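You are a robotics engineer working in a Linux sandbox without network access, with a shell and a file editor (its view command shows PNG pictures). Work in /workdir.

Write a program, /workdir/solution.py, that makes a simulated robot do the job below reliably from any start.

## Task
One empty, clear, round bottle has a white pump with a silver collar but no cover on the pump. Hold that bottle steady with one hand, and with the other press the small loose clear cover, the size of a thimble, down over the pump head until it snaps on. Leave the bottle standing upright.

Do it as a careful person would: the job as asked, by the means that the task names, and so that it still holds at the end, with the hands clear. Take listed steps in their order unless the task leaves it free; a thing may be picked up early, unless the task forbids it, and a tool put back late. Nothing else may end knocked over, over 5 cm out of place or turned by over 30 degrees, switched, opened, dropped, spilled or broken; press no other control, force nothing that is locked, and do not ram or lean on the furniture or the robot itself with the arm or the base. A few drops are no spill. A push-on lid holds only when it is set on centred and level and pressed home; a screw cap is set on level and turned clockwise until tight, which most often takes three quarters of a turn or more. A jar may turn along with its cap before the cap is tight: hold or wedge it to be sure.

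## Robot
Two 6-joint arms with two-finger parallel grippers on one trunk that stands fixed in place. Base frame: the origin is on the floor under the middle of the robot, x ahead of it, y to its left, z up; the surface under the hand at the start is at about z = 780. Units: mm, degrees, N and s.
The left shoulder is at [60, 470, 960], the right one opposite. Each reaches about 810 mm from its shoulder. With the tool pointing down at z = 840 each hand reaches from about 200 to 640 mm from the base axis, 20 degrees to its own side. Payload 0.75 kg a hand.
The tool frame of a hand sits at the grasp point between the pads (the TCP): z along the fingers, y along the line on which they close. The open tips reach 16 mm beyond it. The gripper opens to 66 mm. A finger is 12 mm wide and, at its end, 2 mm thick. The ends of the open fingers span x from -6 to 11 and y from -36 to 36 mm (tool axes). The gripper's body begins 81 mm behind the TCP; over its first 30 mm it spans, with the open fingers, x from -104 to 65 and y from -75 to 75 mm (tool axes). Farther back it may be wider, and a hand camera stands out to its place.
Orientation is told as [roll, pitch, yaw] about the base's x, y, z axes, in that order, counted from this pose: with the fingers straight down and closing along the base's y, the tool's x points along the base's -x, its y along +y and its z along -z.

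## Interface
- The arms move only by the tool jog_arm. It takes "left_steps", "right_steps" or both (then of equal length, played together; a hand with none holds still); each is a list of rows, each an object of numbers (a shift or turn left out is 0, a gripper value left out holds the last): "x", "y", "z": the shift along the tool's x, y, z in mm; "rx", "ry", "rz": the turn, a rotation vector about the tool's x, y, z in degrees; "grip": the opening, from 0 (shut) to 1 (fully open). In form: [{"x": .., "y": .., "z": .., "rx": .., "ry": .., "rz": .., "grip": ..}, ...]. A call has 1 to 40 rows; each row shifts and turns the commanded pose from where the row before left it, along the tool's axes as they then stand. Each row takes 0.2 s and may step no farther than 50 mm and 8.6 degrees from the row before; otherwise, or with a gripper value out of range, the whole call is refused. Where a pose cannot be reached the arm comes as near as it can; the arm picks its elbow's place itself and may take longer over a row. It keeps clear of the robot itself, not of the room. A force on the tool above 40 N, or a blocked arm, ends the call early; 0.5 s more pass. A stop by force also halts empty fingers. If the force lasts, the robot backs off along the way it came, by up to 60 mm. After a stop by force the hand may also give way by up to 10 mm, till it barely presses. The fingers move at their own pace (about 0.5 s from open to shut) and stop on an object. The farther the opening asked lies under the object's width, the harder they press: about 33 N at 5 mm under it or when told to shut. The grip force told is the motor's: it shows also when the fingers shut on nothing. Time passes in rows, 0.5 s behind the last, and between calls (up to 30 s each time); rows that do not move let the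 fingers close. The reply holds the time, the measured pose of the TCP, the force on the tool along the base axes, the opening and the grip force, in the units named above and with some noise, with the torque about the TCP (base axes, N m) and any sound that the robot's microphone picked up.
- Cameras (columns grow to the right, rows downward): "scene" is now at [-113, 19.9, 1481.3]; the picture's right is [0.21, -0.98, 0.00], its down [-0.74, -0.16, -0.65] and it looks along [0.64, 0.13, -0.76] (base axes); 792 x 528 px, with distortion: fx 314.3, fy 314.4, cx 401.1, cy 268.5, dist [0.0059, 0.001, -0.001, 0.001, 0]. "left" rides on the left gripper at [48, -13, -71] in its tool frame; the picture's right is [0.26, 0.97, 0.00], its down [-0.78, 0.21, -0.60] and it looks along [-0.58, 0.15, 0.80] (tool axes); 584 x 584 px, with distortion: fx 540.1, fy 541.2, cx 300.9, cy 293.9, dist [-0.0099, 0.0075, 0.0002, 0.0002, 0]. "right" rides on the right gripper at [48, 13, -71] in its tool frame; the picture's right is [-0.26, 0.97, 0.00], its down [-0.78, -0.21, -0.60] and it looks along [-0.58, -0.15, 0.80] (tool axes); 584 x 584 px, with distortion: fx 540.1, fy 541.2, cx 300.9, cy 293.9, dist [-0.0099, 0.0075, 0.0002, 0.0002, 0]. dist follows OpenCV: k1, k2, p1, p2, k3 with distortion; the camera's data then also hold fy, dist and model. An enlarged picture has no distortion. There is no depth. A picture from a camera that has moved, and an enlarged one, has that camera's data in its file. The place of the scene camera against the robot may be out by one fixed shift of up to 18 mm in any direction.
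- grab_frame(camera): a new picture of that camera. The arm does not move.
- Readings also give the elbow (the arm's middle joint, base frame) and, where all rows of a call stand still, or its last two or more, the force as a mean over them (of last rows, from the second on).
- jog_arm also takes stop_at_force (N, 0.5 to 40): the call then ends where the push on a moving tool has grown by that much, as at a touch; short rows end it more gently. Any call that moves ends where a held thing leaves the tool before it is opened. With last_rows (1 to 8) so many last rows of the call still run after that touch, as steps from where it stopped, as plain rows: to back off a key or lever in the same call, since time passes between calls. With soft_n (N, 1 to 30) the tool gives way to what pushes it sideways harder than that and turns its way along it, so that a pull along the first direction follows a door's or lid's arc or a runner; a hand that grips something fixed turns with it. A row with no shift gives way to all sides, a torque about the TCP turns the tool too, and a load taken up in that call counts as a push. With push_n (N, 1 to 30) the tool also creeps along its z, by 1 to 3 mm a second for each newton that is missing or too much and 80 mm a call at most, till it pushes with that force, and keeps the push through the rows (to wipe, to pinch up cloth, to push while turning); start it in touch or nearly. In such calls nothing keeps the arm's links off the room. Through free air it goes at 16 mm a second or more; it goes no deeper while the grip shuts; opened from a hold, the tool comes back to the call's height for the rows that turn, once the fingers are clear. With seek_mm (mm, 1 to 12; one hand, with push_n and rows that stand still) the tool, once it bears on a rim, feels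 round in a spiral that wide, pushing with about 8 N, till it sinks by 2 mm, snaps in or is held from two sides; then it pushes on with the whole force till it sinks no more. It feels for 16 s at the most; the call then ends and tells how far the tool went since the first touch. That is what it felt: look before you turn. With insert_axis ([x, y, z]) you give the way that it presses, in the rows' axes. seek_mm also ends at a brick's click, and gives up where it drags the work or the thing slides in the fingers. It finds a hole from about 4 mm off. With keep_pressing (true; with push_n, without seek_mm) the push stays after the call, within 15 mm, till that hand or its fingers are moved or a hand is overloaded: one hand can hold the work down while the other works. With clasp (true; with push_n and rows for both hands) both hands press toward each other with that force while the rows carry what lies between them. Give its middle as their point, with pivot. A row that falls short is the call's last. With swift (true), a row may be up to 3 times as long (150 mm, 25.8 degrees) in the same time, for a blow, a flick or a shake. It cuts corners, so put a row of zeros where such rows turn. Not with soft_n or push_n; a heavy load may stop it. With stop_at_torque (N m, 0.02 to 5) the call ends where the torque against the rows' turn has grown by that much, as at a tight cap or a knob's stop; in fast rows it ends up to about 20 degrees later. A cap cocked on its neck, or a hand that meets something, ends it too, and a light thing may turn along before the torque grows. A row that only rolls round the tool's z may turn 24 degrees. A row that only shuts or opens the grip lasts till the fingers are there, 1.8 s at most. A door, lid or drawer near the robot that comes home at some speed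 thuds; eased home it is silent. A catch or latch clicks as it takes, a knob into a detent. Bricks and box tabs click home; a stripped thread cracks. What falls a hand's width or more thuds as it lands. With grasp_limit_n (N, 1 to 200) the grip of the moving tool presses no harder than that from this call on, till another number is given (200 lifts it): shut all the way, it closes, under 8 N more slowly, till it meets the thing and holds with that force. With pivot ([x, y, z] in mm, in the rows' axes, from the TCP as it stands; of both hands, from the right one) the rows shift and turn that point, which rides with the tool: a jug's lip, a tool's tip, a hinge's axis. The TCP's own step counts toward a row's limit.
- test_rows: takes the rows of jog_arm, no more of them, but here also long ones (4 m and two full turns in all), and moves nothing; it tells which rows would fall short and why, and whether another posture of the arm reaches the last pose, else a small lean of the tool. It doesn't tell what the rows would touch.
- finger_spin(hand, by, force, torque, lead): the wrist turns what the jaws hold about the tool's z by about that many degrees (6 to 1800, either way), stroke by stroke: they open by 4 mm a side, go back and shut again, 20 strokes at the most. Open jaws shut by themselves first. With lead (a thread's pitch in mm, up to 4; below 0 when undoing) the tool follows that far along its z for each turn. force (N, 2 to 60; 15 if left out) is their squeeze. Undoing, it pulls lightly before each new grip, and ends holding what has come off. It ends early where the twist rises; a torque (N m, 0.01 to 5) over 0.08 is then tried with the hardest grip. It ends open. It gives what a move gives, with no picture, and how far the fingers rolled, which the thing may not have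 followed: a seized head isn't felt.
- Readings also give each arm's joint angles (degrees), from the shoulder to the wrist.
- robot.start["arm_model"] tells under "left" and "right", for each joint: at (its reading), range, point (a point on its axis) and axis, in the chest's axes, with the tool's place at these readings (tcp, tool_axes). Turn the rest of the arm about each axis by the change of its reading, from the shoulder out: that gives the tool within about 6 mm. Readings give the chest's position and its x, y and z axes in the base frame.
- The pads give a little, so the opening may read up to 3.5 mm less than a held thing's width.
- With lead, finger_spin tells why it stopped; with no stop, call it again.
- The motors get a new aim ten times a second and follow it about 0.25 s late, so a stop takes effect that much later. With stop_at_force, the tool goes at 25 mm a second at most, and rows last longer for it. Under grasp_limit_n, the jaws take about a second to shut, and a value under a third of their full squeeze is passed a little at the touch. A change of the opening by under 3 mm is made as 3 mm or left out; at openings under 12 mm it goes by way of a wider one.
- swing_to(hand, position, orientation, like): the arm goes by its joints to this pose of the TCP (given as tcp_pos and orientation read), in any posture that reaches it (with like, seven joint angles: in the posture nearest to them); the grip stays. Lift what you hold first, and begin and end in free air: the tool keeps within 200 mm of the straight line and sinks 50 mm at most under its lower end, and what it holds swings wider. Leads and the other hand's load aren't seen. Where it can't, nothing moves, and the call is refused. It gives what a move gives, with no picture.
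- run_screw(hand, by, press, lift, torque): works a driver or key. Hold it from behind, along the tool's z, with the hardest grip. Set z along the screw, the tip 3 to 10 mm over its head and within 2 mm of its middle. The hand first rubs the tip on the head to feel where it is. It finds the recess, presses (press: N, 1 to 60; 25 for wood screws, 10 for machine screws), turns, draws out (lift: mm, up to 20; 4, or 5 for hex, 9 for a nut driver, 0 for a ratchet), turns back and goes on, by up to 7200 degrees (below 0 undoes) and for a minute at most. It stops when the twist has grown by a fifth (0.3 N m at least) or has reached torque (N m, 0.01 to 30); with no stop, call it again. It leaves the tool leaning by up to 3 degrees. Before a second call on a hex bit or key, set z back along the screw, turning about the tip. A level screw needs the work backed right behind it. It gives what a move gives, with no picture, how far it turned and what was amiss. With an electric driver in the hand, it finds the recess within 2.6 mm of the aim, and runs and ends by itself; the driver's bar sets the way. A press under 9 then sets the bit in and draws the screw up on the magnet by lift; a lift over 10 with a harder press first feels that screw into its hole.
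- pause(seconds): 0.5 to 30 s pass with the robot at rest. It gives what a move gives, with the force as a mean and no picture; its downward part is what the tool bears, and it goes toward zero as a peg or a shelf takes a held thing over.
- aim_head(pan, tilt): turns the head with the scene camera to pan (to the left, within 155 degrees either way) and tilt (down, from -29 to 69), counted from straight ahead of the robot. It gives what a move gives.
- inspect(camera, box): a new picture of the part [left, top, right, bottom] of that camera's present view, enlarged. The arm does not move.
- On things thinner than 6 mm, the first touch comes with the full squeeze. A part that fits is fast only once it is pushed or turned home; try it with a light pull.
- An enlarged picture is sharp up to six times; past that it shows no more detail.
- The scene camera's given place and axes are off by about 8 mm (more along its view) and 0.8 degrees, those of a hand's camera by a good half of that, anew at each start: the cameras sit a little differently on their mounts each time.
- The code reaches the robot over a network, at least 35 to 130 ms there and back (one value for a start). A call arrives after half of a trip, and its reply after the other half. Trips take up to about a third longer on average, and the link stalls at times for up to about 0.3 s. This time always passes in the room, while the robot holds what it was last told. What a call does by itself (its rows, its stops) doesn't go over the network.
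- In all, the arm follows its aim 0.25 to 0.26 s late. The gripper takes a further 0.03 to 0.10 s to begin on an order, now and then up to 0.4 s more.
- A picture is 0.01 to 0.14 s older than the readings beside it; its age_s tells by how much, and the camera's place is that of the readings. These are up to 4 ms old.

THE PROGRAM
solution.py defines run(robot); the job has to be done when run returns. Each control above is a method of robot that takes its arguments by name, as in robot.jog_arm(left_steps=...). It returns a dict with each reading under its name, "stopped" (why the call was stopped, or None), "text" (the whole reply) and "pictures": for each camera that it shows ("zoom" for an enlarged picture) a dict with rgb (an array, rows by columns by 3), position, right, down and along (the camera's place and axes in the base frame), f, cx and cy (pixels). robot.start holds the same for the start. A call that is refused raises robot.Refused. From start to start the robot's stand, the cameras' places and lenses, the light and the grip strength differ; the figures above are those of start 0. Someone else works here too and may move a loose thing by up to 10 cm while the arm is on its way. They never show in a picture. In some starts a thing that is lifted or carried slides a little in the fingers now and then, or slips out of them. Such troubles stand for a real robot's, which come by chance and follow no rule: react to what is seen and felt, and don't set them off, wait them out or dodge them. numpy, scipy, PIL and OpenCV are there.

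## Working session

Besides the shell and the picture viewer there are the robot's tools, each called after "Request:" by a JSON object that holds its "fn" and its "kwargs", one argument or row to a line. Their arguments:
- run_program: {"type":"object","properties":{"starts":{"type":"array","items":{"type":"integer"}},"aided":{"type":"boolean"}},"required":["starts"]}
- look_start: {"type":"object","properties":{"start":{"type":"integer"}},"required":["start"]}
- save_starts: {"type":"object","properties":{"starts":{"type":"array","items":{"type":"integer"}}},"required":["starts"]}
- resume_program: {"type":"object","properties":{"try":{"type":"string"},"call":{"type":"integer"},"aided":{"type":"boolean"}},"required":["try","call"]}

Start 0 reads:
t: 0.0
left_tcp_pos: [277.5, 84.4, 1094.0]
left_orientation: [0.5, 0.4, -0.1]
left_force: [-0.5, 0.6, 0.8]
left_moment: [0.02, -0.02, 0.0]
left_finger_gap: 66.0
left_grasp_force: 0.0
left_joint angles: [60.5, 18.8, 0.0, 57.9, 0.1, 104.0, 60.4]
left_elbow: [135.0, 336.9, 1225.2]
right_tcp_pos: [316.6, -158.2, 1096.6]
right_orientation: [-0.4, 0.4, 0.0]
right_force: [-0.1, -0.1, 0.0]
right_moment: [0.0, 0.02, -0.01]
right_finger_gap: 66.0
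right_grasp_force: 0.0
right_joint angles: [50.5, 9.9, 0.0, 70.3, 0.0, 100.4, 50.5]
right_elbow: [129.9, -385.0, 1245.1]
chest position: [-0.1, 0.1, 960.0]
chest axes: [[1.0, -0.0002, 0.0], [0.0002, 1.0, 0.0], [0.0, 0.0, 1.0]]
head pan, tilt: [12.0, 49.4]
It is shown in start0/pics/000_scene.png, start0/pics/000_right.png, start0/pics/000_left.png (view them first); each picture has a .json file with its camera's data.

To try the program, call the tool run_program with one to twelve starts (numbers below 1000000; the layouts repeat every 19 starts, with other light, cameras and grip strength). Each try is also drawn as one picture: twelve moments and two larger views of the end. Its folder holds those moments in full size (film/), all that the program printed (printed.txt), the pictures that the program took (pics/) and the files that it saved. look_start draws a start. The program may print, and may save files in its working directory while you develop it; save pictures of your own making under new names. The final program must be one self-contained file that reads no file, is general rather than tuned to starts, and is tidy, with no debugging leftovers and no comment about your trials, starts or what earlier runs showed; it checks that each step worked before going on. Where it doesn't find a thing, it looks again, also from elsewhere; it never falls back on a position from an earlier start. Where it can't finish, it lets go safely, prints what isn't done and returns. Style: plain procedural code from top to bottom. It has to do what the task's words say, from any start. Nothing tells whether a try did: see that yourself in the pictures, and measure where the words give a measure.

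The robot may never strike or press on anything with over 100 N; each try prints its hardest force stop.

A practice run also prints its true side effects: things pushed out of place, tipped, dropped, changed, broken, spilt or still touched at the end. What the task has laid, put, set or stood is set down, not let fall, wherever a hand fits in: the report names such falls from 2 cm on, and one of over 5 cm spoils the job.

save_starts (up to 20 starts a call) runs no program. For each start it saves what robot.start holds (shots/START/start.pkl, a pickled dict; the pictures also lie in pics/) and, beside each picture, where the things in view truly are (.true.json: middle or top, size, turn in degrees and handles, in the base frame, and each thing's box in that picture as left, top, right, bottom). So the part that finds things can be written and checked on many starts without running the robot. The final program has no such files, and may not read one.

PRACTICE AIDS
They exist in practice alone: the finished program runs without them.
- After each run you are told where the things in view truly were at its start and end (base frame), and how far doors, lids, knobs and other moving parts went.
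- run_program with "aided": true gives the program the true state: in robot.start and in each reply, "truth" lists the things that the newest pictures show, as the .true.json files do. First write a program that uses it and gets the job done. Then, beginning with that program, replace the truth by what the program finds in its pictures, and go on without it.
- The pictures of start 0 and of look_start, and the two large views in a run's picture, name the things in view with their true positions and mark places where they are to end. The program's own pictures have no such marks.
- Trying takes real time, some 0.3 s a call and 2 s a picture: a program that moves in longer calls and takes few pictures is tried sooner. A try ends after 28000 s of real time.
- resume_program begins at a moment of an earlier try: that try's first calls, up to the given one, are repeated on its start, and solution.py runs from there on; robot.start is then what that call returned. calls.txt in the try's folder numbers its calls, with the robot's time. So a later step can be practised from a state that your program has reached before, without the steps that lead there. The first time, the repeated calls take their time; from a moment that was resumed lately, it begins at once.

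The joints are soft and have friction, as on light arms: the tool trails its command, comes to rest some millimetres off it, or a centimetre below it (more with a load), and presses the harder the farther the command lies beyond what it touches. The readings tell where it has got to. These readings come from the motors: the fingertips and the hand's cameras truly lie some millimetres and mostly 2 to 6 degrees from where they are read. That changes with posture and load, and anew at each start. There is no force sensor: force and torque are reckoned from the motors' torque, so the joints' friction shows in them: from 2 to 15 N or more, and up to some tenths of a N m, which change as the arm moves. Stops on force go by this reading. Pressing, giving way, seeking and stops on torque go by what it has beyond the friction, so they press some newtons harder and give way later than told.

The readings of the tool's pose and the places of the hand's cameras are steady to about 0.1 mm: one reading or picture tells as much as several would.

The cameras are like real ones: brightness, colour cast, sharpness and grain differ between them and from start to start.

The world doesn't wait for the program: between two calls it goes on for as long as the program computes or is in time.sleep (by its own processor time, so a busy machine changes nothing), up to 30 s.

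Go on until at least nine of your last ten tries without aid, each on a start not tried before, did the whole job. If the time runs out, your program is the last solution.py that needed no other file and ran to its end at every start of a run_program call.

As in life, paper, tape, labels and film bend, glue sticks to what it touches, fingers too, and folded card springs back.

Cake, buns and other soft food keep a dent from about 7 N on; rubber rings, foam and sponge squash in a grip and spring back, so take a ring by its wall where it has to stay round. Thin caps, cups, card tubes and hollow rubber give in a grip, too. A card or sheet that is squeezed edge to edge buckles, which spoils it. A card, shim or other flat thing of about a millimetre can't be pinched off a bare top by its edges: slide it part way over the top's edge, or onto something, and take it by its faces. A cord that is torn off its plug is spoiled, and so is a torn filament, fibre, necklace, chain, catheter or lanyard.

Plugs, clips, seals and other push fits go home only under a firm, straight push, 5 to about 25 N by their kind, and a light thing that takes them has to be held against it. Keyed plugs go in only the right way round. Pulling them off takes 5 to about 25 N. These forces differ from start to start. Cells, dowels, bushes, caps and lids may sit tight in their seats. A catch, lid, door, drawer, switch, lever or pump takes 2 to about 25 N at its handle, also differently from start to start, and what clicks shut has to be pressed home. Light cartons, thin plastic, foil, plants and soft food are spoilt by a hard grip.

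```bash
cd /workdir && ls -laR . | head -50 && cat start0/pics/*.json; nproc; free -g; python3 --version; pip list 2>/dev/null
```

```text
.:
total 16
drwxr-xr-x  4 agent agent 4096 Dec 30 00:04 .
drwxr-xr-x 22 root  root  4096 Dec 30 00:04 ..
drwxr-xr-x  2 agent agent 4096 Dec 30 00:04 pics
drwxr-xr-x  3 agent agent 4096 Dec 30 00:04 start0

./pics:
total 8
drwxr-xr-x 2 agent agent 4096 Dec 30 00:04 .
drwxr-xr-x 4 agent agent 4096 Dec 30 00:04 ..

./start0:
total 12
drwxr-xr-x 3 agent agent 4096 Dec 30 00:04 .
drwxr-xr-x 4 agent agent 4096 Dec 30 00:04 ..
drwxr-xr-x 2 agent agent 4096 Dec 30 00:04 pics

./start0/pics:
total 1304
drwxr-xr-x 2 agent agent   4096 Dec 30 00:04 .
drwxr-xr-x 3 agent agent   4096 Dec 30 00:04 ..
-rw-r--r-- 1 agent agent    273 Jan  1  1970 000_left.json
-rw-r--r-- 1 agent agent 408540 Jan  1  1970 000_left.png
-rw-r--r-- 1 agent agent    274 Jan  1  1970 000_right.json
-rw-r--r-- 1 agent agent 378005 Jan  1  1970 000_right.png
-rw-r--r-- 1 agent agent    271 Jan  1  1970 000_scene.json
-rw-r--r-- 1 agent agent 521380 Jan  1  1970 000_scene.png
{"position": [230.2, 71.3, 1165.7], "right": [-0.2544, 0.9671, 0.0096], "down": [0.7806, 0.1994, 0.5925], "along": [0.5711, 0.1583, -0.8056], "f": 540.1, "cx": 300.9, "cy": 293.9, "fy": 541.2, "dist": [-0.0099, 0.0075, 0.0002, 0.0002, 0], "model": "radial", "age_s": 0.037}{"position": [267.7, -144.3, 1167.9], "right": [0.2552, 0.9668, -0.0093], "down": [0.78, -0.2002, 0.593], "along": [0.5714, -0.1586, -0.8052], "f": 540.1, "cx": 300.9, "cy": 293.9, "fy": 541.2, "dist": [-0.0099, 0.0075, 0.0002, 0.0002, 0], "model": "radial", "age_s": 0.037}{"position": [-113.0, 19.9, 1481.3], "right": [0.2072, -0.9783, 0.0], "down": [-0.7429, -0.1573, -0.6507], "along": [0.6366, 0.1348, -0.7593], "f": 314.3, "cx": 401.1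, "cy": 268.5, "fy": 314.4, "dist": [0.0059, 0.001, -0.001, 0.001, 0], "model": "radial", "age_s": 0.042}2
               total        used        free      shared  buff/cache   available
Mem:               3           0           3           0           0           3
Swap:              0           0           0
Python 3.13.15
```

View /workdir/start0/pics/000_scene.png

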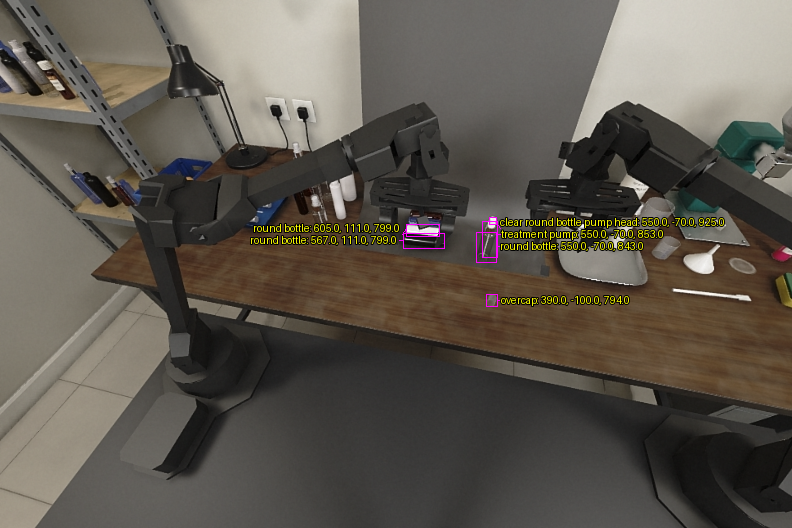

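View /workdir/start0/pics/000_right.png

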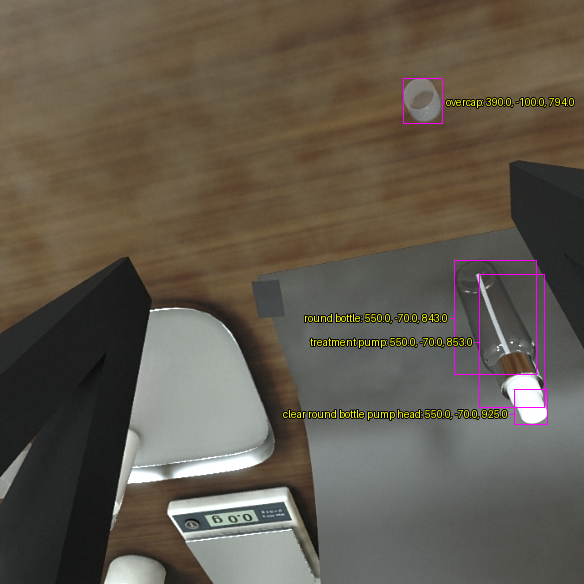

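View /workdir/start0/pics/000_left.png

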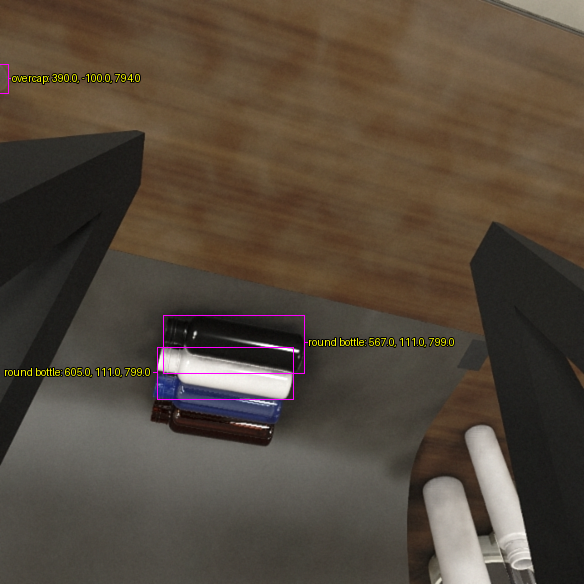

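Request:
{"fn": "save_starts", "kwargs": {
  "starts": [0,1,2,3,4,5,6,7,8,9,10,11,12,13,14,15,16,17,18]
}}

```text
shots/0: start.pkl, pics/000_scene.true.json, pics/000_right.true.json, pics/000_left.true.json
shots/1: start.pkl, pics/000_scene.true.json, pics/000_right.true.json, pics/000_left.true.json
shots/2: start.pkl, pics/000_scene.true.json, pics/000_right.true.json, pics/000_left.true.json
shots/3: start.pkl, pics/000_scene.true.json, pics/000_right.true.json, pics/000_left.true.json
shots/4: start.pkl, pics/000_scene.true.json, pics/000_right.true.json, pics/000_left.true.json
shots/5: start.pkl, pics/000_scene.true.json, pics/000_right.true.json, pics/000_left.true.json
shots/6: start.pkl, pics/000_scene.true.json, pics/000_right.true.json, pics/000_left.true.json
shots/7: start.pkl, pics/000_scene.true.json, pics/000_right.true.json, pics/000_left.true.json
shots/8: start.pkl, pics/000_scene.true.json, pics/000_right.true.json, pics/000_left.true.json
shots/9: start.pkl, pics/000_scene.true.json, pics/000_right.true.json, pics/000_left.true.json
shots/10: start.pkl, pics/000_scene.true.json, pics/000_right.true.json, pics/000_left.true.json
shots/11: start.pkl, pics/000_scene.true.json, pics/000_right.true.json, pics/000_left.true.json
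shots/12: start.pkl, pics/000_scene.true.json, pics/000_right.true.json, pics/000_left.true.json
shots/13: start.pkl, pics/000_scene.true.json, pics/000_right.true.json, pics/000_left.true.json
shots/14: start.pkl, pics/000_scene.true.json, pics/000_right.true.json, pics/000_left.true.json
shots/15: start.pkl, pics/000_scene.true.json, pics/000_right.true.json, pics/000_left.true.json
shots/16: start.pkl, pics/000_scene.true.json, pics/000_right.true.json, pics/000_left.true.json
shots/17: start.pkl, pics/000_scene.true.json, pics/000_right.true.json, pics/000_left.true.json
shots/18: start.pkl, pics/000_scene.true.json, pics/000_right.true.json, pics/000_left.true.json
```

```bash
cd /workdir && python3 -c "
import numpy, scipy, cv2, PIL
print(numpy.__version__, scipy.__version__, cv2.__version__, PIL.__version__)
"; python3 -c "import matplotlib; print(matplotlib.__version__)"; python3 -c "import torch"; python3 -c "import sklearn"; python3 -c "import skimage"; which gcc g++ cc
```

```text
2.3.5 1.16.1 4.12.0 12.3.0Traceback (most recent call last):
  File "<string>", line 1, in <module>
    import matplotlib; print(matplotlib.__version__)
    ^^^^^^^^^^^^^^^^^
ModuleNotFoundError: No module named 'matplotlib'
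Traceback (most recent call last):
  File "<string>", line 1, in <module>
    import torch
ModuleNotFoundError: No module named 'torch'
Traceback (most recent call last):
  File "<string>", line 1, in <module>
    import sklearn
ModuleNotFoundError: No module named 'sklearn'
Traceback (most recent call last):
  File "<string>", line 1, in <module>
    import skimage
ModuleNotFoundError: No module named 'skimage'
which: no gcc in (/usr/local/sbin:/usr/local/bin:/usr/sbin:/usr/bin:/sbin:/bin)
which: no g++ in (/usr/local/sbin:/usr/local/bin:/usr/sbin:/usr/bin:/sbin:/bin)
which: no cc in (/usr/local/sbin:/usr/local/bin:/usr/sbin:/usr/bin:/sbin:/bin)
```

```bash
cd /workdir && ls -R shots/0; cat shots/0/pics/000_scene.true.json; echo; python3 -c "
import pickle
s=pickle.load(open('shots/0/start.pkl','rb'))
for k,v in s.items():
    if k=='pictures':
        for c,p in v.items(): print(c,{a:(b.shape if a=='rgb' else b) for a,b in p.items()})
    else: print(k,':',v)
"
```

```text
shots/0:
pics
start.pkl

shots/0/pics:
000_left.json
000_left.png
000_left.true.json
000_right.json
000_right.png
000_right.true.json
000_scene.json
000_scene.png
000_scene.true.json
{"time_s": 0.0, "things": [{"name": "round bottle", "centre": [550.0, -70.0, 843.0], "size": [38.0, 38.0, 125.0], "yaw": -90.0, "tilt": 0, "foot_top_z": [780.0, 905.0], "box": [476, 232, 496, 262]}, {"name": "treatment pump", "centre": [550.0, -70.0, 853.0], "size": [27.0, 27.0, 132.0], "yaw": -90.0, "tilt": 0, "foot_top_z": [787.0, 919.0], "box": [482, 221, 497, 257]}, {"name": "clear round bottle pump head", "centre": [550.0, -70.0, 925.0], "handles": [[550.0, -70.0, 933.0]], "moves": "slides", "axis": [0.0, 0.0, -1.0], "now": -0.0, "shut_open": [0.0, 5.0], "box": [489, 217, 496, 224]}, {"name": "overcap", "centre":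 [390.0, -100.0, 794.0], "size": [22.0, 22.0, 27.0], "yaw": -90.0, "tilt": 0, "foot_top_z": [780.0, 807.0], "box": [486, 294, 497, 306]}, {"name": "round bottle", "centre": [567.0, 111.0, 799.0], "size": [38.0, 38.0, 125.0], "yaw": 2.0, "tilt": 90, "foot_top_z": [777.0, 821.0], "box": [403, 233, 444, 248]}, {"name": "round bottle", "centre": [605.0, 111.0, 799.0], "size": [38.0, 38.0, 125.0], "yaw": 2.0, "tilt": 90, "foot_top_z": [777.0, 821.0], "box": [406, 224, 439, 236]}]}
stopped : None
text : t: 0.0
left_tcp_pos: [277.5, 84.4, 1094.0]
left_orientation: [0.5, 0.4, -0.1]
left_force: [-0.5, 0.6, 0.8]
left_moment: [0.02, -0.02, 0.0]
left_finger_gap: 66.0
left_grasp_force: 0.0
left_joint angles: [60.5, 18.8, 0.0, 57.9, 0.1, 104.0, 60.4]
left_elbow: [135.0, 336.9, 1225.2]
right_tcp_pos: [316.6, -158.2, 1096.6]
right_orientation: [-0.4, 0.4, 0.0]
right_force: [-0.1, -0.1, 0.0]
right_moment: [0.0, 0.02, -0.01]
right_finger_gap: 66.0
right_grasp_force: 0.0
right_joint angles: [50.5, 9.9, 0.0, 70.3, 0.0, 100.4, 50.5]
right_elbow: [129.9, -385.0, 1245.1]
chest position: [-0.1, 0.1, 960.0]
chest axes: [[1.0, -0.0002, 0.0], [0.0002, 1.0, 0.0], [0.0, 0.0, 1.0]]
head pan, tilt: [12.0, 49.4]
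t : 0.0
left_tcp_pos : [277.5, 84.4, 1094.0]
left_orientation : [0.5, 0.4, -0.1]
left_force : [-0.5, 0.6, 0.8]
left_moment : [0.02, -0.02, 0.0]
left_finger_gap : 66.0
left_grasp_force : 0.0
left_joint angles : [60.5, 18.8, 0.0, 57.9, 0.1, 104.0, 60.4]
left_elbow : [135.0, 336.9, 1225.2]
right_tcp_pos : [316.6, -158.2, 1096.6]
right_orientation : [-0.4, 0.4, 0.0]
right_force : [-0.1, -0.1, 0.0]
right_moment : [0.0, 0.02, -0.01]
right_finger_gap : 66.0
right_grasp_force : 0.0
right_joint angles : [50.5, 9.9, 0.0, 70.3, 0.0, 100.4, 50.5]
right_elbow : [129.9, -385.0, 1245.1]
chest position : [-0.1, 0.1, 960.0]
chest axes : [[1.0, -0.0002, 0.0], [0.0002, 1.0, 0.0], [0.0, 0.0, 1.0]]
head pan, tilt : [12.0, 49.4]
scene {'position': array([-113. ,   19.9, 1481.3]), 'right': array([ 0.2072, -0.9783,  0.    ]), 'down': array([-0.7429, -0.1573, -0.6507]), 'along': array([ 0.6366,  0.1348, -0.7593]), 'f': 314.3, 'cx': 401.1, 'cy': 268.5, 'fy': 314.4, 'dist': array([ 0.0059,  0.001 , -0.001 ,  0.001 ,  0.    ]), 'model': 'radial', 'age_s': 0.042, 'rgb': (528, 792, 3)}
right {'position': array([ 267.7, -144.3, 1167.9]), 'right': array([ 0.2552,  0.9668, -0.0093]), 'down': array([ 0.78  , -0.2002,  0.593 ]), 'along': array([ 0.5714, -0.1586, -0.8052]), 'f': 540.1, 'cx': 300.9, 'cy': 293.9, 'fy': 541.2, 'dist': array([-0.0099,  0.0075,  0.0002,  0.0002,  0.    ]), 'model': 'radial', 'age_s': 0.037, 'rgb': (584, 584, 3)}
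left {'position': array([ 230.2,   71.3, 1165.7]), 'right': array([-0.2544,  0.9671,  0.0096]), 'down': array([0.7806, 0.1994, 0.5925]), 'along': array([ 0.5711,  0.1583, -0.8056]), 'f': 540.1, 'cx': 300.9, 'cy': 293.9, 'fy': 541.2, 'dist': array([-0.0099,  0.0075,  0.0002,  0.0002,  0.    ]), 'model': 'radial', 'age_s': 0.037, 'rgb': (584, 584, 3)}
arm_model : {'left': {'at': [60.51, 18.8, 0.0, 57.89, 0.14, 103.98, 60.39], 'range': [[-175.0, 175.0], [-104.0, 70.0], [0.0, 0.0], [2.0, 178.0], [-175.0, 175.0], [-105.0, 126.0], [-175.0, 175.0]], 'point': [[60.0, 470.0, -48.0], [60.0, 470.0, 0.0], [60.0, 470.0, 0.0], [135.3, 336.8, 264.8], [231.1, 167.4, 310.9], [279.0, 82.7, 333.9], [278.2, 83.6, 229.2]], 'axis': [[0.0, 0.0, -1.0], [0.8705, 0.4923, 0.0], [0.0, 0.0, 0.0], [0.8705, 0.4923, 0.0], [-0.479, 0.847, -0.2303], [0.8707, 0.4918, -0.0023], [0.0077, -0.0089, 0.9999]], 'slides': [False, False, False, False, False, False, False], 'tcp': [277.6, 84.5, 134.2], 'tool_axes': [[-1.0, 0.0018, 0.007], [0.0019, 1.0, 0.0089], [-0.0069, 0.0089, -0.9999]]}, 'right': {'at': [50.53, 9.86, 0.0, 70.34, 0.05, 100.38, 50.47], 'range': [[-175.0, 175.0], [-104.0, 70.0], [0.0, 0.0], [2.0, 178.0], [-175.0, 175.0], [-105.0, 126.0], [-175.0, 175.0]], 'point': [[60.0, -470.0, -48.1], [60.0, -470.0, 0.0], [60.0, -470.0, 0.0], [129.9, -385.1, 285.4], [255.2, -232.9, 319.4], [317.8, -156.8, 336.5], [317.1, -157.6, 231.7]], 'axis': [[0.0, 0.0, 1.0], [-0.772, 0.6356, 0.0], [0.0, 0.0, 0.0], [-0.772, 0.6356, 0.0], [0.6264, 0.7607, 0.1703], [-0.7721, 0.6355, 0.0008], [-0.007, -0.0072, -1.0]], 'slides': [False, False, False, False, False, False, False], 'tcp': [316.5, -158.3, 136.7], 'tool_axes': [[-1.0, -0.0004, 0.0062], [-0.0005, 1.0, -0.0072], [-0.0062, -0.0072, -1.0]]}}
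```

```bash
cd /workdir && python3 -c "
import pickle, json
for i in range(19):
    s=pickle.load(open(f'shots/{i}/start.pkl','rb'))
    print('==',i,s['left_tcp_pos'],s['left_orientation'],s['right_tcp_pos'],s['right_orientation'],s['head pan, tilt'],s['chest position'], s['pictures']['scene']['position'], s['pictures']['scene']['f'], s['pictures']['left']['f'])
    seen=set()
    for c in ['scene','left','right']:
        for t in json.load(open(f'shots/{i}/pics/000_{c}.true.json'))['things']:
            k=(t['name'],tuple(t['centre']))
            if k in seen: continue
            seen.add(k)
            print('   ',c,t['name'],t['centre'],t.get('size'),t.get('yaw'),t.get('tilt'),t.get('foot_top_z'))
"
python3 -c "
from PIL import Image
import numpy as np
for g,r in enumerate([range(0,6),range(6,12),range(12,19)]):
    ims=[Image.open(f'/workdir/shots/{i}/pics/000_scene.png') for i in r]
    W=Image.new('RGB',(792*2,528*((len(ims)+1)//2)))
    for k,im in enumerate(ims): W.paste(im,((k%2)*792,(k//2)*528))
    W.save(f'/tmp/sc{g}.png')
"
```

```text
== 0 [277.5, 84.4, 1094.0] [0.5, 0.4, -0.1] [316.6, -158.2, 1096.6] [-0.4, 0.4, 0.0] [12.0, 49.4] [-0.1, 0.1, 960.0] [-113.    19.9 1481.3] 314.3 540.1
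    scene round bottle [550.0, -70.0, 843.0] [38.0, 38.0, 125.0] -90.0 0 [780.0, 905.0]
    scene treatment pump [550.0, -70.0, 853.0] [27.0, 27.0, 132.0] -90.0 0 [787.0, 919.0]
    scene clear round bottle pump head [550.0, -70.0, 925.0] None None None None
    scene overcap [390.0, -100.0, 794.0] [22.0, 22.0, 27.0] -90.0 0 [780.0, 807.0]
    scene round bottle [567.0, 111.0, 799.0] [38.0, 38.0, 125.0] 2.0 90 [777.0, 821.0]
    scene round bottle [605.0, 111.0, 799.0] [38.0, 38.0, 125.0] 2.0 90 [777.0, 821.0]
== 1 [320.9, 150.6, 1025.6] [0.5, 0.4, -0.1] [305.1, -179.9, 1076.7] [-0.5, 0.3, 0.0] [6.6, 58.0] [0.1, 0.1, 960.1] [-123.6    9.8 1467.7] 393.5 540.1
    scene round bottle [500.0, -20.0, 843.0] [38.0, 38.0, 125.0] -90.0 0 [780.0, 905.0]
    scene treatment pump [500.0, -20.0, 853.0] [27.0, 27.0, 132.0] -90.0 0 [787.0, 919.0]
    scene clear round bottle pump head [500.0, -20.0, 925.0] None None None None
    scene round bottle [517.0, 161.0, 799.0] [38.0, 38.0, 125.0] 2.0 90 [777.0, 821.0]
    scene overcap [340.0, -50.0, 794.0] [22.0, 22.0, 27.0] -90.0 0 [780.0, 807.0]
    scene round bottle [555.0, 161.0, 799.0] [38.0, 38.0, 125.0] 2.0 90 [777.0, 821.0]
    scene round bottle [593.0, 162.0, 799.0] [38.0, 38.0, 125.0] 1.0 90 [773.0, 825.0]
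    scene round bottle [630.0, 164.0, 799.0] [38.0, 38.0, 125.0] -179.0 90 [773.0, 826.0]
    scene overcap [503.0, 485.0, 914.0] [22.0, 22.0, 27.0] -78.0 0 [900.0, 928.0]
    scene clear square bottle pump head [503.0, 485.0, 916.0] None None None None
    scene short treatment pump [503.0, 485.0, 848.0] [27.0, 27.0, 123.0] -78.0 0 [786.0, 910.0]
    scene overcap [627.0, -397.0, 927.0] [22.0, 22.0, 27.0] -90.0 0 [913.0, 941.0]
    scene clear lotion sample bottle pump head [627.0, -397.0, 929.0] None None None None
    scene square bottle [503.0, 485.0, 838.0] [36.0, 36.0, 116.0] -78.0 0 [780.0, 896.0]
    scene treatment pump [627.0, -397.0, 857.0] [27.0, 27.0, 132.0] -90.0 0 [790.0, 923.0]
    scene drip tray [575.0, -345.0, 791.0] [228.0, 228.0, 21.0] -90.0 0 [780.0, 801.0]
== 2 [286.1, 48.9, 1059.4] [0.6, 0.3, -0.1] [360.2, -212.7, 1053.1] [-0.4, 0.4, 0.2] [-7.8, 42.2] [0.1, 0.0, 960.0] [-103.4  -14.1 1493.9] 384.8 540.1
    scene round bottle [500.0, -70.0, 843.0] [38.0, 38.0, 125.0] -90.0 0 [780.0, 905.0]
    scene treatment pump [500.0, -70.0, 853.0] [27.0, 27.0, 132.0] -90.0 0 [787.0, 919.0]
    scene clear round bottle pump head [500.0, -70.0, 925.0] None None None None
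    scene overcap [340.0, -100.0, 794.0] [22.0, 22.0, 27.0] -90.0 0 [780.0, 807.0]
    scene round bottle [517.0, 111.0, 799.0] [38.0, 38.0, 125.0] 2.0 90 [777.0, 821.0]
    scene overcap [627.0, -447.0, 927.0] [22.0, 22.0, 27.0] -90.0 0 [913.0, 941.0]
    scene clear lotion sample bottle pump head [627.0, -447.0, 929.0] None None None None
    scene treatment pump [627.0, -447.0, 857.0] [27.0, 27.0, 132.0] -90.0 0 [790.0, 923.0]
    scene round bottle [555.0, 111.0, 799.0] [38.0, 38.0, 125.0] 2.0 90 [777.0, 821.0]
    scene drip tray [575.0, -395.0, 791.0] [228.0, 228.0, 21.0] -90.0 0 [780.0, 801.0]
    scene lotion sample bottle [627.0, -447.0, 846.0] [38.0, 38.0, 125.0] -90.0 0 [784.0, 909.0]
    scene round bottle [593.0, 112.0, 799.0] [38.0, 38.0, 125.0] 1.0 90 [773.0, 825.0]
    scene round bottle [630.0, 114.0, 799.0] [38.0, 38.0, 125.0] -179.0 90 [773.0, 826.0]
== 3 [274.8, 92.3, 1069.4] [0.6, 0.4, -0.1] [306.9, -177.0, 1097.0] [-0.5, 0.4, 0.0] [-27.0, 53.1] [0.0, -0.0, 960.0] [-125.8  -41.3 1475.2] 348.1 540.1
    scene round bottle [550.0, -70.0, 843.0] [38.0, 38.0, 125.0] -90.0 0 [780.0, 905.0]
    scene treatment pump [550.0, -70.0, 853.0] [27.0, 27.0, 132.0] -90.0 0 [787.0, 919.0]
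    scene clear round bottle pump head [550.0, -70.0, 925.0] None None None None
    scene overcap [390.0, -100.0, 794.0] [22.0, 22.0, 27.0] -90.0 0 [780.0, 807.0]
    scene round bottle [567.0, 111.0, 799.0] [38.0, 38.0, 125.0] 2.0 90 [777.0, 821.0]
    scene round bottle [605.0, 111.0, 799.0] [38.0, 38.0, 125.0] 2.0 90 [777.0, 821.0]
== 4 [341.4, 94.8, 1024.3] [0.6, 0.5, -0.1] [329.7, -130.0, 1052.0] [-0.6, 0.4, 0.0] [-21.3, 44.7] [0.0, -0.0, 960.2] [-112.1  -37.  1489.5] 339.2 540.1
    scene round bottle [500.0, -20.0, 843.0] [38.0, 38.0, 125.0] -90.0 0 [780.0, 905.0]
    scene treatment pump [500.0, -20.0, 853.0] [27.0, 27.0, 132.0] -90.0 0 [787.0, 919.0]
    scene clear round bottle pump head [500.0, -20.0, 925.0] None None None None
    scene overcap [340.0, -50.0, 794.0] [22.0, 22.0, 27.0] -90.0 0 [780.0, 807.0]
    scene round bottle [517.0, 161.0, 799.0] [38.0, 38.0, 125.0] 2.0 90 [777.0, 821.0]
    scene round bottle [555.0, 161.0, 799.0] [38.0, 38.0, 125.0] 2.0 90 [777.0, 821.0]
    scene round bottle [593.0, 162.0, 799.0] [38.0, 38.0, 125.0] 1.0 90 [773.0, 825.0]
    scene round bottle [630.0, 164.0, 799.0] [38.0, 38.0, 125.0] -179.0 90 [773.0, 826.0]
    scene clear lotion sample bottle pump head [627.0, -397.0, 929.0] None None None None
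    scene drip tray [575.0, -345.0, 791.0] [228.0, 228.0, 21.0] -90.0 0 [780.0, 801.0]
    scene treatment pump [627.0, -397.0, 857.0] [27.0, 27.0, 132.0] -90.0 0 [790.0, 923.0]
    scene overcap [503.0, 485.0, 914.0] [22.0, 22.0, 27.0] -78.0 0 [900.0, 928.0]
    scene clear square bottle pump head [503.0, 485.0, 916.0] None None None None
    scene short treatment pump [503.0, 485.0, 848.0] [27.0, 27.0, 123.0] -78.0 0 [786.0, 910.0]
== 5 [287.0, 41.0, 1051.3] [0.8, 0.4, -0.1] [292.4, -200.6, 1141.8] [-0.5, 0.3, 0.0] [7.0, 36.2] [0.2, -0.0, 960.0] [ -97.5   13.5 1505.1] 320.2 540.1
    scene round bottle [500.0, -70.0, 843.0] [38.0, 38.0, 125.0] -90.0 0 [780.0, 905.0]
    scene treatment pump [500.0, -70.0, 853.0] [27.0, 27.0, 132.0] -90.0 0 [787.0, 919.0]
    scene clear round bottle pump head [500.0, -70.0, 925.0] None None None None
    scene overcap [340.0, -100.0, 794.0] [22.0, 22.0, 27.0] -90.0 0 [780.0, 807.0]
    scene round bottle [517.0, 111.0, 799.0] [38.0, 38.0, 125.0] 2.0 90 [777.0, 821.0]
    scene round bottle [555.0, 111.0, 799.0] [38.0, 38.0, 125.0] 2.0 90 [777.0, 821.0]
    scene round bottle [593.0, 112.0, 799.0] [38.0, 38.0, 125.0] 1.0 90 [773.0, 825.0]
    scene round bottle [630.0, 114.0, 799.0] [38.0, 38.0, 125.0] -179.0 90 [773.0, 826.0]
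== 6 [346.0, 76.2, 1024.1] [0.7, 0.4, -0.1] [341.9, -240.9, 1071.6] [-0.4, 0.4, 0.1] [10.1, 39.5] [0.1, 0.1, 960.0] [-101.3   18.9 1498.9] 415.0 540.1
    scene round bottle [550.0, -70.0, 843.0] [38.0, 38.0, 125.0] -90.0 0 [780.0, 905.0]
    scene treatment pump [550.0, -70.0, 853.0] [27.0, 27.0, 132.0] -90.0 0 [787.0, 919.0]
    scene clear round bottle pump head [550.0, -70.0, 925.0] None None None None
    scene overcap [390.0, -100.0, 794.0] [22.0, 22.0, 27.0] -90.0 0 [780.0, 807.0]
    scene round bottle [567.0, 111.0, 799.0] [38.0, 38.0, 125.0] 2.0 90 [777.0, 821.0]
    scene round bottle [605.0, 111.0, 799.0] [38.0, 38.0, 125.0] 2.0 90 [777.0, 821.0]
    scene round bottle [643.0, 112.0, 799.0] [38.0, 38.0, 125.0] 1.0 90 [773.0, 825.0]
    scene round bottle [680.0, 114.0, 799.0] [38.0, 38.0, 125.0] -179.0 90 [773.0, 826.0]
    scene overcap [677.0, -447.0, 927.0] [22.0, 22.0, 27.0] -90.0 0 [913.0, 941.0]
    scene clear lotion sample bottle pump head [677.0, -447.0, 929.0] None None None None
    scene treatment pump [677.0, -447.0, 857.0] [27.0, 27.0, 132.0] -90.0 0 [790.0, 923.0]
    scene short treatment pump [553.0, 435.0, 848.0] [27.0, 27.0, 123.0] -78.0 0 [786.0, 910.0]
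    scene drip tray [625.0, -395.0, 791.0] [228.0, 228.0, 21.0] -90.0 0 [780.0, 801.0]
== 7 [339.1, 103.9, 1025.1] [0.4, 0.4, -0.1] [264.0, -120.6, 1082.6] [-0.6, 0.3, 0.0] [0.5, 41.6] [-0.0, 0.0, 960.0] [-1.0180e+02  1.0000e+00  1.4951e+03] 322.4 540.1
    scene round bottle [500.0, -20.0, 843.0] [38.0, 38.0, 125.0] -90.0 0 [780.0, 905.0]
    scene treatment pump [500.0, -20.0, 853.0] [27.0, 27.0, 132.0] -90.0 0 [787.0, 919.0]
    scene clear round bottle pump head [500.0, -20.0, 925.0] None None None None
    scene overcap [340.0, -50.0, 794.0] [22.0, 22.0, 27.0] -90.0 0 [780.0, 807.0]
    scene round bottle [517.0, 161.0, 799.0] [38.0, 38.0, 125.0] 2.0 90 [777.0, 821.0]
    scene round bottle [555.0, 161.0, 799.0] [38.0, 38.0, 125.0] 2.0 90 [777.0, 821.0]
    scene round bottle [593.0, 162.0, 799.0] [38.0, 38.0, 125.0] 1.0 90 [773.0, 825.0]
    scene round bottle [630.0, 164.0, 799.0] [38.0, 38.0, 125.0] -179.0 90 [773.0, 826.0]
    scene overcap [503.0, 485.0, 914.0] [22.0, 22.0, 27.0] -78.0 0 [900.0, 928.0]
    scene clear square bottle pump head [503.0, 485.0, 916.0] None None None None
    scene short treatment pump [503.0, 485.0, 848.0] [27.0, 27.0, 123.0] -78.0 0 [786.0, 910.0]
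== 8 [278.7, 81.7, 1069.9] [0.7, 0.3, 0.0] [425.6, -325.5, 1049.9] [-0.3, 0.6, 0.1] [-9.3, 50.1] [-0.0, -0.0, 960.0] [-113.2  -15.3 1480.1] 415.9 540.1
    scene round bottle [500.0, -70.0, 843.0] [38.0, 38.0, 125.0] -90.0 0 [780.0, 905.0]
    scene treatment pump [500.0, -70.0, 853.0] [27.0, 27.0, 132.0] -90.0 0 [787.0, 919.0]
    scene overcap [627.0, -447.0, 927.0] [22.0, 22.0, 27.0] -90.0 0 [913.0, 941.0]
    scene clear lotion sample bottle pump head [627.0, -447.0, 929.0] None None None None
    scene treatment pump [627.0, -447.0, 857.0] [27.0, 27.0, 132.0] -90.0 0 [790.0, 923.0]
    scene clear round bottle pump head [500.0, -70.0, 925.0] None None None None
    scene drip tray [575.0, -395.0, 791.0] [228.0, 228.0, 21.0] -90.0 0 [780.0, 801.0]
    scene lotion sample bottle [627.0, -447.0, 846.0] [38.0, 38.0, 125.0] -90.0 0 [784.0, 909.0]
    scene overcap [340.0, -100.0, 794.0] [22.0, 22.0, 27.0] -90.0 0 [780.0, 807.0]
    scene round bottle [517.0, 111.0, 799.0] [38.0, 38.0, 125.0] 2.0 90 [777.0, 821.0]
    scene round bottle [555.0, 111.0, 799.0] [38.0, 38.0, 125.0] 2.0 90 [777.0, 821.0]
    scene small beaker [615.0, -575.0, 808.0] [44.0, 43.0, 56.0] -105.0 0 [780.0, 836.0]
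    scene round bottle [593.0, 112.0, 799.0] [38.0, 38.0, 125.0] 1.0 90 [773.0, 825.0]
    scene stirring paddle [486.0, -660.0, 784.0] [180.0, 16.0, 8.0] -87.0 0 [780.0, 788.0]
    scene scale tare key [775.0, -420.0, 803.0] None None None None
    scene round bottle [630.0, 114.0, 799.0] [38.0, 38.0, 125.0] -179.0 90 [773.0, 826.0]
== 9 [286.6, 46.3, 1071.9] [0.8, 0.4, -0.1] [283.4, -213.0, 1145.2] [-0.5, 0.4, 0.0] [-28.7, 53.9] [-0.1, -0.0, 959.9] [-128.1  -43.2 1474. ] 303.6 540.1
    scene round bottle [550.0, -70.0, 843.0] [38.0, 38.0, 125.0] -90.0 0 [780.0, 905.0]
    scene treatment pump [550.0, -70.0, 853.0] [27.0, 27.0, 132.0] -90.0 0 [787.0, 919.0]
    scene clear round bottle pump head [550.0, -70.0, 925.0] None None None None
    scene overcap [390.0, -100.0, 794.0] [22.0, 22.0, 27.0] -90.0 0 [780.0, 807.0]
    scene round bottle [567.0, 111.0, 799.0] [38.0, 38.0, 125.0] 2.0 90 [777.0, 821.0]
    scene round bottle [605.0, 111.0, 799.0] [38.0, 38.0, 125.0] 2.0 90 [777.0, 821.0]
== 10 [263.2, 123.1, 1070.5] [0.6, 0.3, -0.1] [363.7, -205.8, 1047.7] [-0.3, 0.5, 0.1] [-1.7, 51.5] [-0.0, 0.1, 959.9] [-113.7   -2.9 1477.9] 362.4 540.1
    scene round bottle [500.0, -20.0, 843.0] [38.0, 38.0, 125.0] -90.0 0 [780.0, 905.0]
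    scene treatment pump [500.0, -20.0, 853.0] [27.0, 27.0, 132.0] -90.0 0 [787.0, 919.0]
    scene clear round bottle pump head [500.0, -20.0, 925.0] None None None None
    scene overcap [340.0, -50.0, 794.0] [22.0, 22.0, 27.0] -90.0 0 [780.0, 807.0]
    scene overcap [627.0, -397.0, 927.0] [22.0, 22.0, 27.0] -90.0 0 [913.0, 941.0]
    scene clear lotion sample bottle pump head [627.0, -397.0, 929.0] None None None None
    scene treatment pump [627.0, -397.0, 857.0] [27.0, 27.0, 132.0] -90.0 0 [790.0, 923.0]
    scene drip tray [575.0, -345.0, 791.0] [228.0, 228.0, 21.0] -90.0 0 [780.0, 801.0]
    scene round bottle [517.0, 161.0, 799.0] [38.0, 38.0, 125.0] 2.0 90 [777.0, 821.0]
    scene lotion sample bottle [627.0, -397.0, 846.0] [38.0, 38.0, 125.0] -90.0 0 [784.0, 909.0]
    scene round bottle [555.0, 161.0, 799.0] [38.0, 38.0, 125.0] 2.0 90 [777.0, 821.0]
    scene round bottle [593.0, 162.0, 799.0] [38.0, 38.0, 125.0] 1.0 90 [773.0, 825.0]
== 11 [277.0, 86.9, 1097.4] [0.6, 0.3, 0.0] [336.5, -248.5, 1057.7] [-0.4, 0.4, 0.1] [6.7, 47.0] [-0.2, -0.0, 960.1] [-108.5   11.5 1485.4] 337.0 540.1
    scene round bottle [500.0, -70.0, 843.0] [38.0, 38.0, 125.0] -90.0 0 [780.0, 905.0]
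    scene treatment pump [500.0, -70.0, 853.0] [27.0, 27.0, 132.0] -90.0 0 [787.0, 919.0]
    scene clear round bottle pump head [500.0, -70.0, 925.0] None None None None
    scene overcap [340.0, -100.0, 794.0] [22.0, 22.0, 27.0] -90.0 0 [780.0, 807.0]
    scene overcap [627.0, -447.0, 927.0] [22.0, 22.0, 27.0] -90.0 0 [913.0, 941.0]
    scene clear lotion sample bottle pump head [627.0, -447.0, 929.0] None None None None
    scene round bottle [517.0, 111.0, 799.0] [38.0, 38.0, 125.0] 2.0 90 [777.0, 821.0]
    scene treatment pump [627.0, -447.0, 857.0] [27.0, 27.0, 132.0] -90.0 0 [790.0, 923.0]
    scene drip tray [575.0, -395.0, 791.0] [228.0, 228.0, 21.0] -90.0 0 [780.0, 801.0]
    scene round bottle [555.0, 111.0, 799.0] [38.0, 38.0, 125.0] 2.0 90 [777.0, 821.0]
    scene lotion sample bottle [627.0, -447.0, 846.0] [38.0, 38.0, 125.0] -90.0 0 [784.0, 909.0]
    scene round bottle [593.0, 112.0, 799.0] [38.0, 38.0, 125.0] 1.0 90 [773.0, 825.0]
    scene overcap [503.0, 435.0, 914.0] [22.0, 22.0, 27.0] -78.0 0 [900.0, 928.0]
    scene clear square bottle pump head [503.0, 435.0, 916.0] None None None None
== 12 [281.2, 70.7, 1089.5] [0.6, 0.4, -0.1] [292.1, -200.7, 1111.9] [-0.5, 0.3, 0.0] [-12.9, 34.0] [-0.0, 0.0, 959.9] [ -97.6  -25.2 1509.6] 326.8 540.1
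    scene round bottle [550.0, -70.0, 843.0] [38.0, 38.0, 125.0] -90.0 0 [780.0, 905.0]
    scene treatment pump [550.0, -70.0, 853.0] [27.0, 27.0, 132.0] -90.0 0 [787.0, 919.0]
    scene clear round bottle pump head [550.0, -70.0, 925.0] None None None None
    scene overcap [390.0, -100.0, 794.0] [22.0, 22.0, 27.0] -90.0 0 [780.0, 807.0]
    scene round bottle [567.0, 111.0, 799.0] [38.0, 38.0, 125.0] 2.0 90 [777.0, 821.0]
    scene round bottle [605.0, 111.0, 799.0] [38.0, 38.0, 125.0] 2.0 90 [777.0, 821.0]
== 13 [276.1, 88.8, 1070.1] [0.5, 0.3, -0.1] [327.9, -132.8, 1024.9] [-0.5, 0.5, 0.2] [21.3, 38.0] [0.1, -0.0, 960.0] [-105.8   39.5 1501.7] 303.4 540.1
    scene round bottle [500.0, -20.0, 843.0] [38.0, 38.0, 125.0] -90.0 0 [780.0, 905.0]
    scene treatment pump [500.0, -20.0, 853.0] [27.0, 27.0, 132.0] -90.0 0 [787.0, 919.0]
    scene clear round bottle pump head [500.0, -20.0, 925.0] None None None None
    scene overcap [340.0, -50.0, 794.0] [22.0, 22.0, 27.0] -90.0 0 [780.0, 807.0]
    scene round bottle [517.0, 161.0, 799.0] [38.0, 38.0, 125.0] 2.0 90 [777.0, 821.0]
    scene round bottle [555.0, 161.0, 799.0] [38.0, 38.0, 125.0] 2.0 90 [777.0, 821.0]
    scene drip tray [575.0, -345.0, 791.0] [228.0, 228.0, 21.0] -90.0 0 [780.0, 801.0]
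    scene treatment pump [627.0, -397.0, 857.0] [27.0, 27.0, 132.0] -90.0 0 [790.0, 923.0]
    scene round bottle [593.0, 162.0, 799.0] [38.0, 38.0, 125.0] 1.0 90 [773.0, 825.0]
    scene lotion sample bottle [627.0, -397.0, 846.0] [38.0, 38.0, 125.0] -90.0 0 [784.0, 909.0]
== 14 [282.5, 68.3, 1076.8] [0.6, 0.3, -0.1] [346.6, -234.4, 1088.8] [-0.2, 0.4, 0.1] [13.8, 40.4] [-0.0, -0.0, 960.0] [-103.7   25.3 1497.1] 319.9 540.1
    scene round bottle [500.0, -70.0, 843.0] [38.0, 38.0, 125.0] -90.0 0 [780.0, 905.0]
    scene treatment pump [500.0, -70.0, 853.0] [27.0, 27.0, 132.0] -90.0 0 [787.0, 919.0]
    scene clear round bottle pump head [500.0, -70.0, 925.0] None None None None
    scene overcap [340.0, -100.0, 794.0] [22.0, 22.0, 27.0] -90.0 0 [780.0, 807.0]
    scene round bottle [517.0, 111.0, 799.0] [38.0, 38.0, 125.0] 2.0 90 [777.0, 821.0]
    scene overcap [627.0, -447.0, 927.0] [22.0, 22.0, 27.0] -90.0 0 [913.0, 941.0]
    scene clear lotion sample bottle pump head [627.0, -447.0, 929.0] None None None None
    scene treatment pump [627.0, -447.0, 857.0] [27.0, 27.0, 132.0] -90.0 0 [790.0, 923.0]
    scene round bottle [555.0, 111.0, 799.0] [38.0, 38.0, 125.0] 2.0 90 [777.0, 821.0]
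    scene drip tray [575.0, -395.0, 791.0] [228.0, 228.0, 21.0] -90.0 0 [780.0, 801.0]
    scene round bottle [593.0, 112.0, 799.0] [38.0, 38.0, 125.0] 1.0 90 [773.0, 825.0]
    scene lotion sample bottle [627.0, -447.0, 846.0] [38.0, 38.0, 125.0] -90.0 0 [784.0, 909.0]
== 15 [275.4, 91.3, 1088.2] [0.6, 0.3, -0.1] [270.9, -103.7, 1068.5] [-0.5, 0.3, 0.1] [-14.3, 58.9] [-0.1, 0.1, 959.9] [-127.   -20.3 1466.5] 380.4 540.1
    scene round bottle [500.0, -20.0, 843.0] [38.0, 38.0, 125.0] -90.0 0 [780.0, 905.0]
    scene treatment pump [500.0, -20.0, 853.0] [27.0, 27.0, 132.0] -90.0 0 [787.0, 919.0]
    scene overcap [340.0, -50.0, 794.0] [22.0, 22.0, 27.0] -90.0 0 [780.0, 807.0]
    scene clear round bottle pump head [500.0, -20.0, 925.0] None None None None
    scene round bottle [517.0, 161.0, 799.0] [38.0, 38.0, 125.0] 2.0 90 [777.0, 821.0]
    scene round bottle [555.0, 161.0, 799.0] [38.0, 38.0, 125.0] 2.0 90 [777.0, 821.0]
    scene round bottle [593.0, 162.0, 799.0] [38.0, 38.0, 125.0] 1.0 90 [773.0, 825.0]
== 16 [350.3, 54.4, 1024.1] [0.6, 0.4, 0.0] [281.6, -215.9, 1147.3] [-0.5, 0.2, 0.0] [-9.0, 55.8] [0.0, -0.1, 959.9] [-120.8  -13.7 1471.1] 376.5 540.1
    scene round bottle [500.0, -70.0, 843.0] [38.0, 38.0, 125.0] -90.0 0 [780.0, 905.0]
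    scene treatment pump [500.0, -70.0, 853.0] [27.0, 27.0, 132.0] -90.0 0 [787.0, 919.0]
    scene clear round bottle pump head [500.0, -70.0, 925.0] None None None None
    scene overcap [340.0, -100.0, 794.0] [22.0, 22.0, 27.0] -90.0 0 [780.0, 807.0]
    scene round bottle [517.0, 111.0, 799.0] [38.0, 38.0, 125.0] 2.0 90 [777.0, 821.0]
    scene round bottle [555.0, 111.0, 799.0] [38.0, 38.0, 125.0] 2.0 90 [777.0, 821.0]
    scene round bottle [593.0, 112.0, 799.0] [38.0, 38.0, 125.0] 1.0 90 [773.0, 825.0]
    scene round bottle [630.0, 114.0, 799.0] [38.0, 38.0, 125.0] -179.0 90 [773.0, 826.0]
    scene overcap [503.0, 435.0, 914.0] [22.0, 22.0, 27.0] -78.0 0 [900.0, 928.0]
    scene clear square bottle pump head [503.0, 435.0, 916.0] None None None None
    scene short treatment pump [503.0, 435.0, 848.0] [27.0, 27.0, 123.0] -78.0 0 [786.0, 910.0]
== 17 [347.3, 68.9, 1023.4] [0.7, 0.5, -0.1] [363.1, -207.7, 1025.3] [-0.5, 0.5, 0.0] [-17.2, 57.1] [-0.1, -0.0, 960.2] [-125.5  -25.2 1469.1] 362.4 540.1
    scene round bottle [500.0, -70.0, 843.0] [38.0, 38.0, 125.0] -90.0 0 [780.0, 905.0]
    scene treatment pump [500.0, -70.0, 853.0] [27.0, 27.0, 132.0] -90.0 0 [787.0, 919.0]
    scene clear round bottle pump head [500.0, -70.0, 925.0] None None None None
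    scene overcap [340.0, -100.0, 794.0] [22.0, 22.0, 27.0] -90.0 0 [780.0, 807.0]
    scene round bottle [517.0, 111.0, 799.0] [38.0, 38.0, 125.0] 2.0 90 [777.0, 821.0]
    scene round bottle [555.0, 111.0, 799.0] [38.0, 38.0, 125.0] 2.0 90 [777.0, 821.0]
    scene round bottle [593.0, 112.0, 799.0] [38.0, 38.0, 125.0] 1.0 90 [773.0, 825.0]
    scene round bottle [630.0, 114.0, 799.0] [38.0, 38.0, 125.0] -179.0 90 [773.0, 826.0]
    scene clear lotion sample bottle pump head [627.0, -447.0, 929.0] None None None None
    scene drip tray [575.0, -395.0, 791.0] [228.0, 228.0, 21.0] -90.0 0 [780.0, 801.0]
    scene treatment pump [627.0, -447.0, 857.0] [27.0, 27.0, 132.0] -90.0 0 [790.0, 923.0]
    scene lotion sample bottle [627.0, -447.0, 846.0] [38.0, 38.0, 125.0] -90.0 0 [784.0, 909.0]
    scene overcap [503.0, 435.0, 914.0] [22.0, 22.0, 27.0] -78.0 0 [900.0, 928.0]
    scene clear square bottle pump head [503.0, 435.0, 916.0] None None None None
    scene short treatment pump [503.0, 435.0, 848.0] [27.0, 27.0, 123.0] -78.0 0 [786.0, 910.0]
    scene square bottle [503.0, 435.0, 838.0] [36.0, 36.0, 116.0] -78.0 0 [780.0, 896.0]
== 18 [333.9, 117.0, 1024.7] [0.5, 0.5, -0.1] [301.1, -187.1, 1113.8] [-0.4, 0.2, 0.0] [-11.1, 48.7] [0.0, -0.0, 960.1] [-111.8  -18.6 1482.6] 305.1 540.1
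    scene round bottle [500.0, -70.0, 843.0] [38.0, 38.0, 125.0] -90.0 0 [780.0, 905.0]
    scene treatment pump [500.0, -70.0, 853.0] [27.0, 27.0, 132.0] -90.0 0 [787.0, 919.0]
    scene clear round bottle pump head [500.0, -70.0, 925.0] None None None None
    scene round bottle [517.0, 111.0, 799.0] [38.0, 38.0, 125.0] 2.0 90 [777.0, 821.0]
    scene overcap [340.0, -100.0, 794.0] [22.0, 22.0, 27.0] -90.0 0 [780.0, 807.0]
    scene round bottle [555.0, 111.0, 799.0] [38.0, 38.0, 125.0] 2.0 90 [777.0, 821.0]
    scene round bottle [593.0, 112.0, 799.0] [38.0, 38.0, 125.0] 1.0 90 [773.0, 825.0]
    scene round bottle [630.0, 114.0, 799.0] [38.0, 38.0, 125.0] -179.0 90 [773.0, 826.0]
    scene overcap [503.0, 435.0, 914.0] [22.0, 22.0, 27.0] -78.0 0 [900.0, 928.0]
    scene clear square bottle pump head [503.0, 435.0, 916.0] None None None None
    scene short treatment pump [503.0, 435.0, 848.0] [27.0, 27.0, 123.0] -78.0 0 [786.0, 910.0]
    scene square bottle [503.0, 435.0, 838.0] [36.0, 36.0, 116.0] -78.0 0 [780.0, 896.0]
    scene slim bottle [595.0, 410.0, 854.0] [33.0, 33.0, 148.0] -90.0 0 [780.0, 928.0]
```

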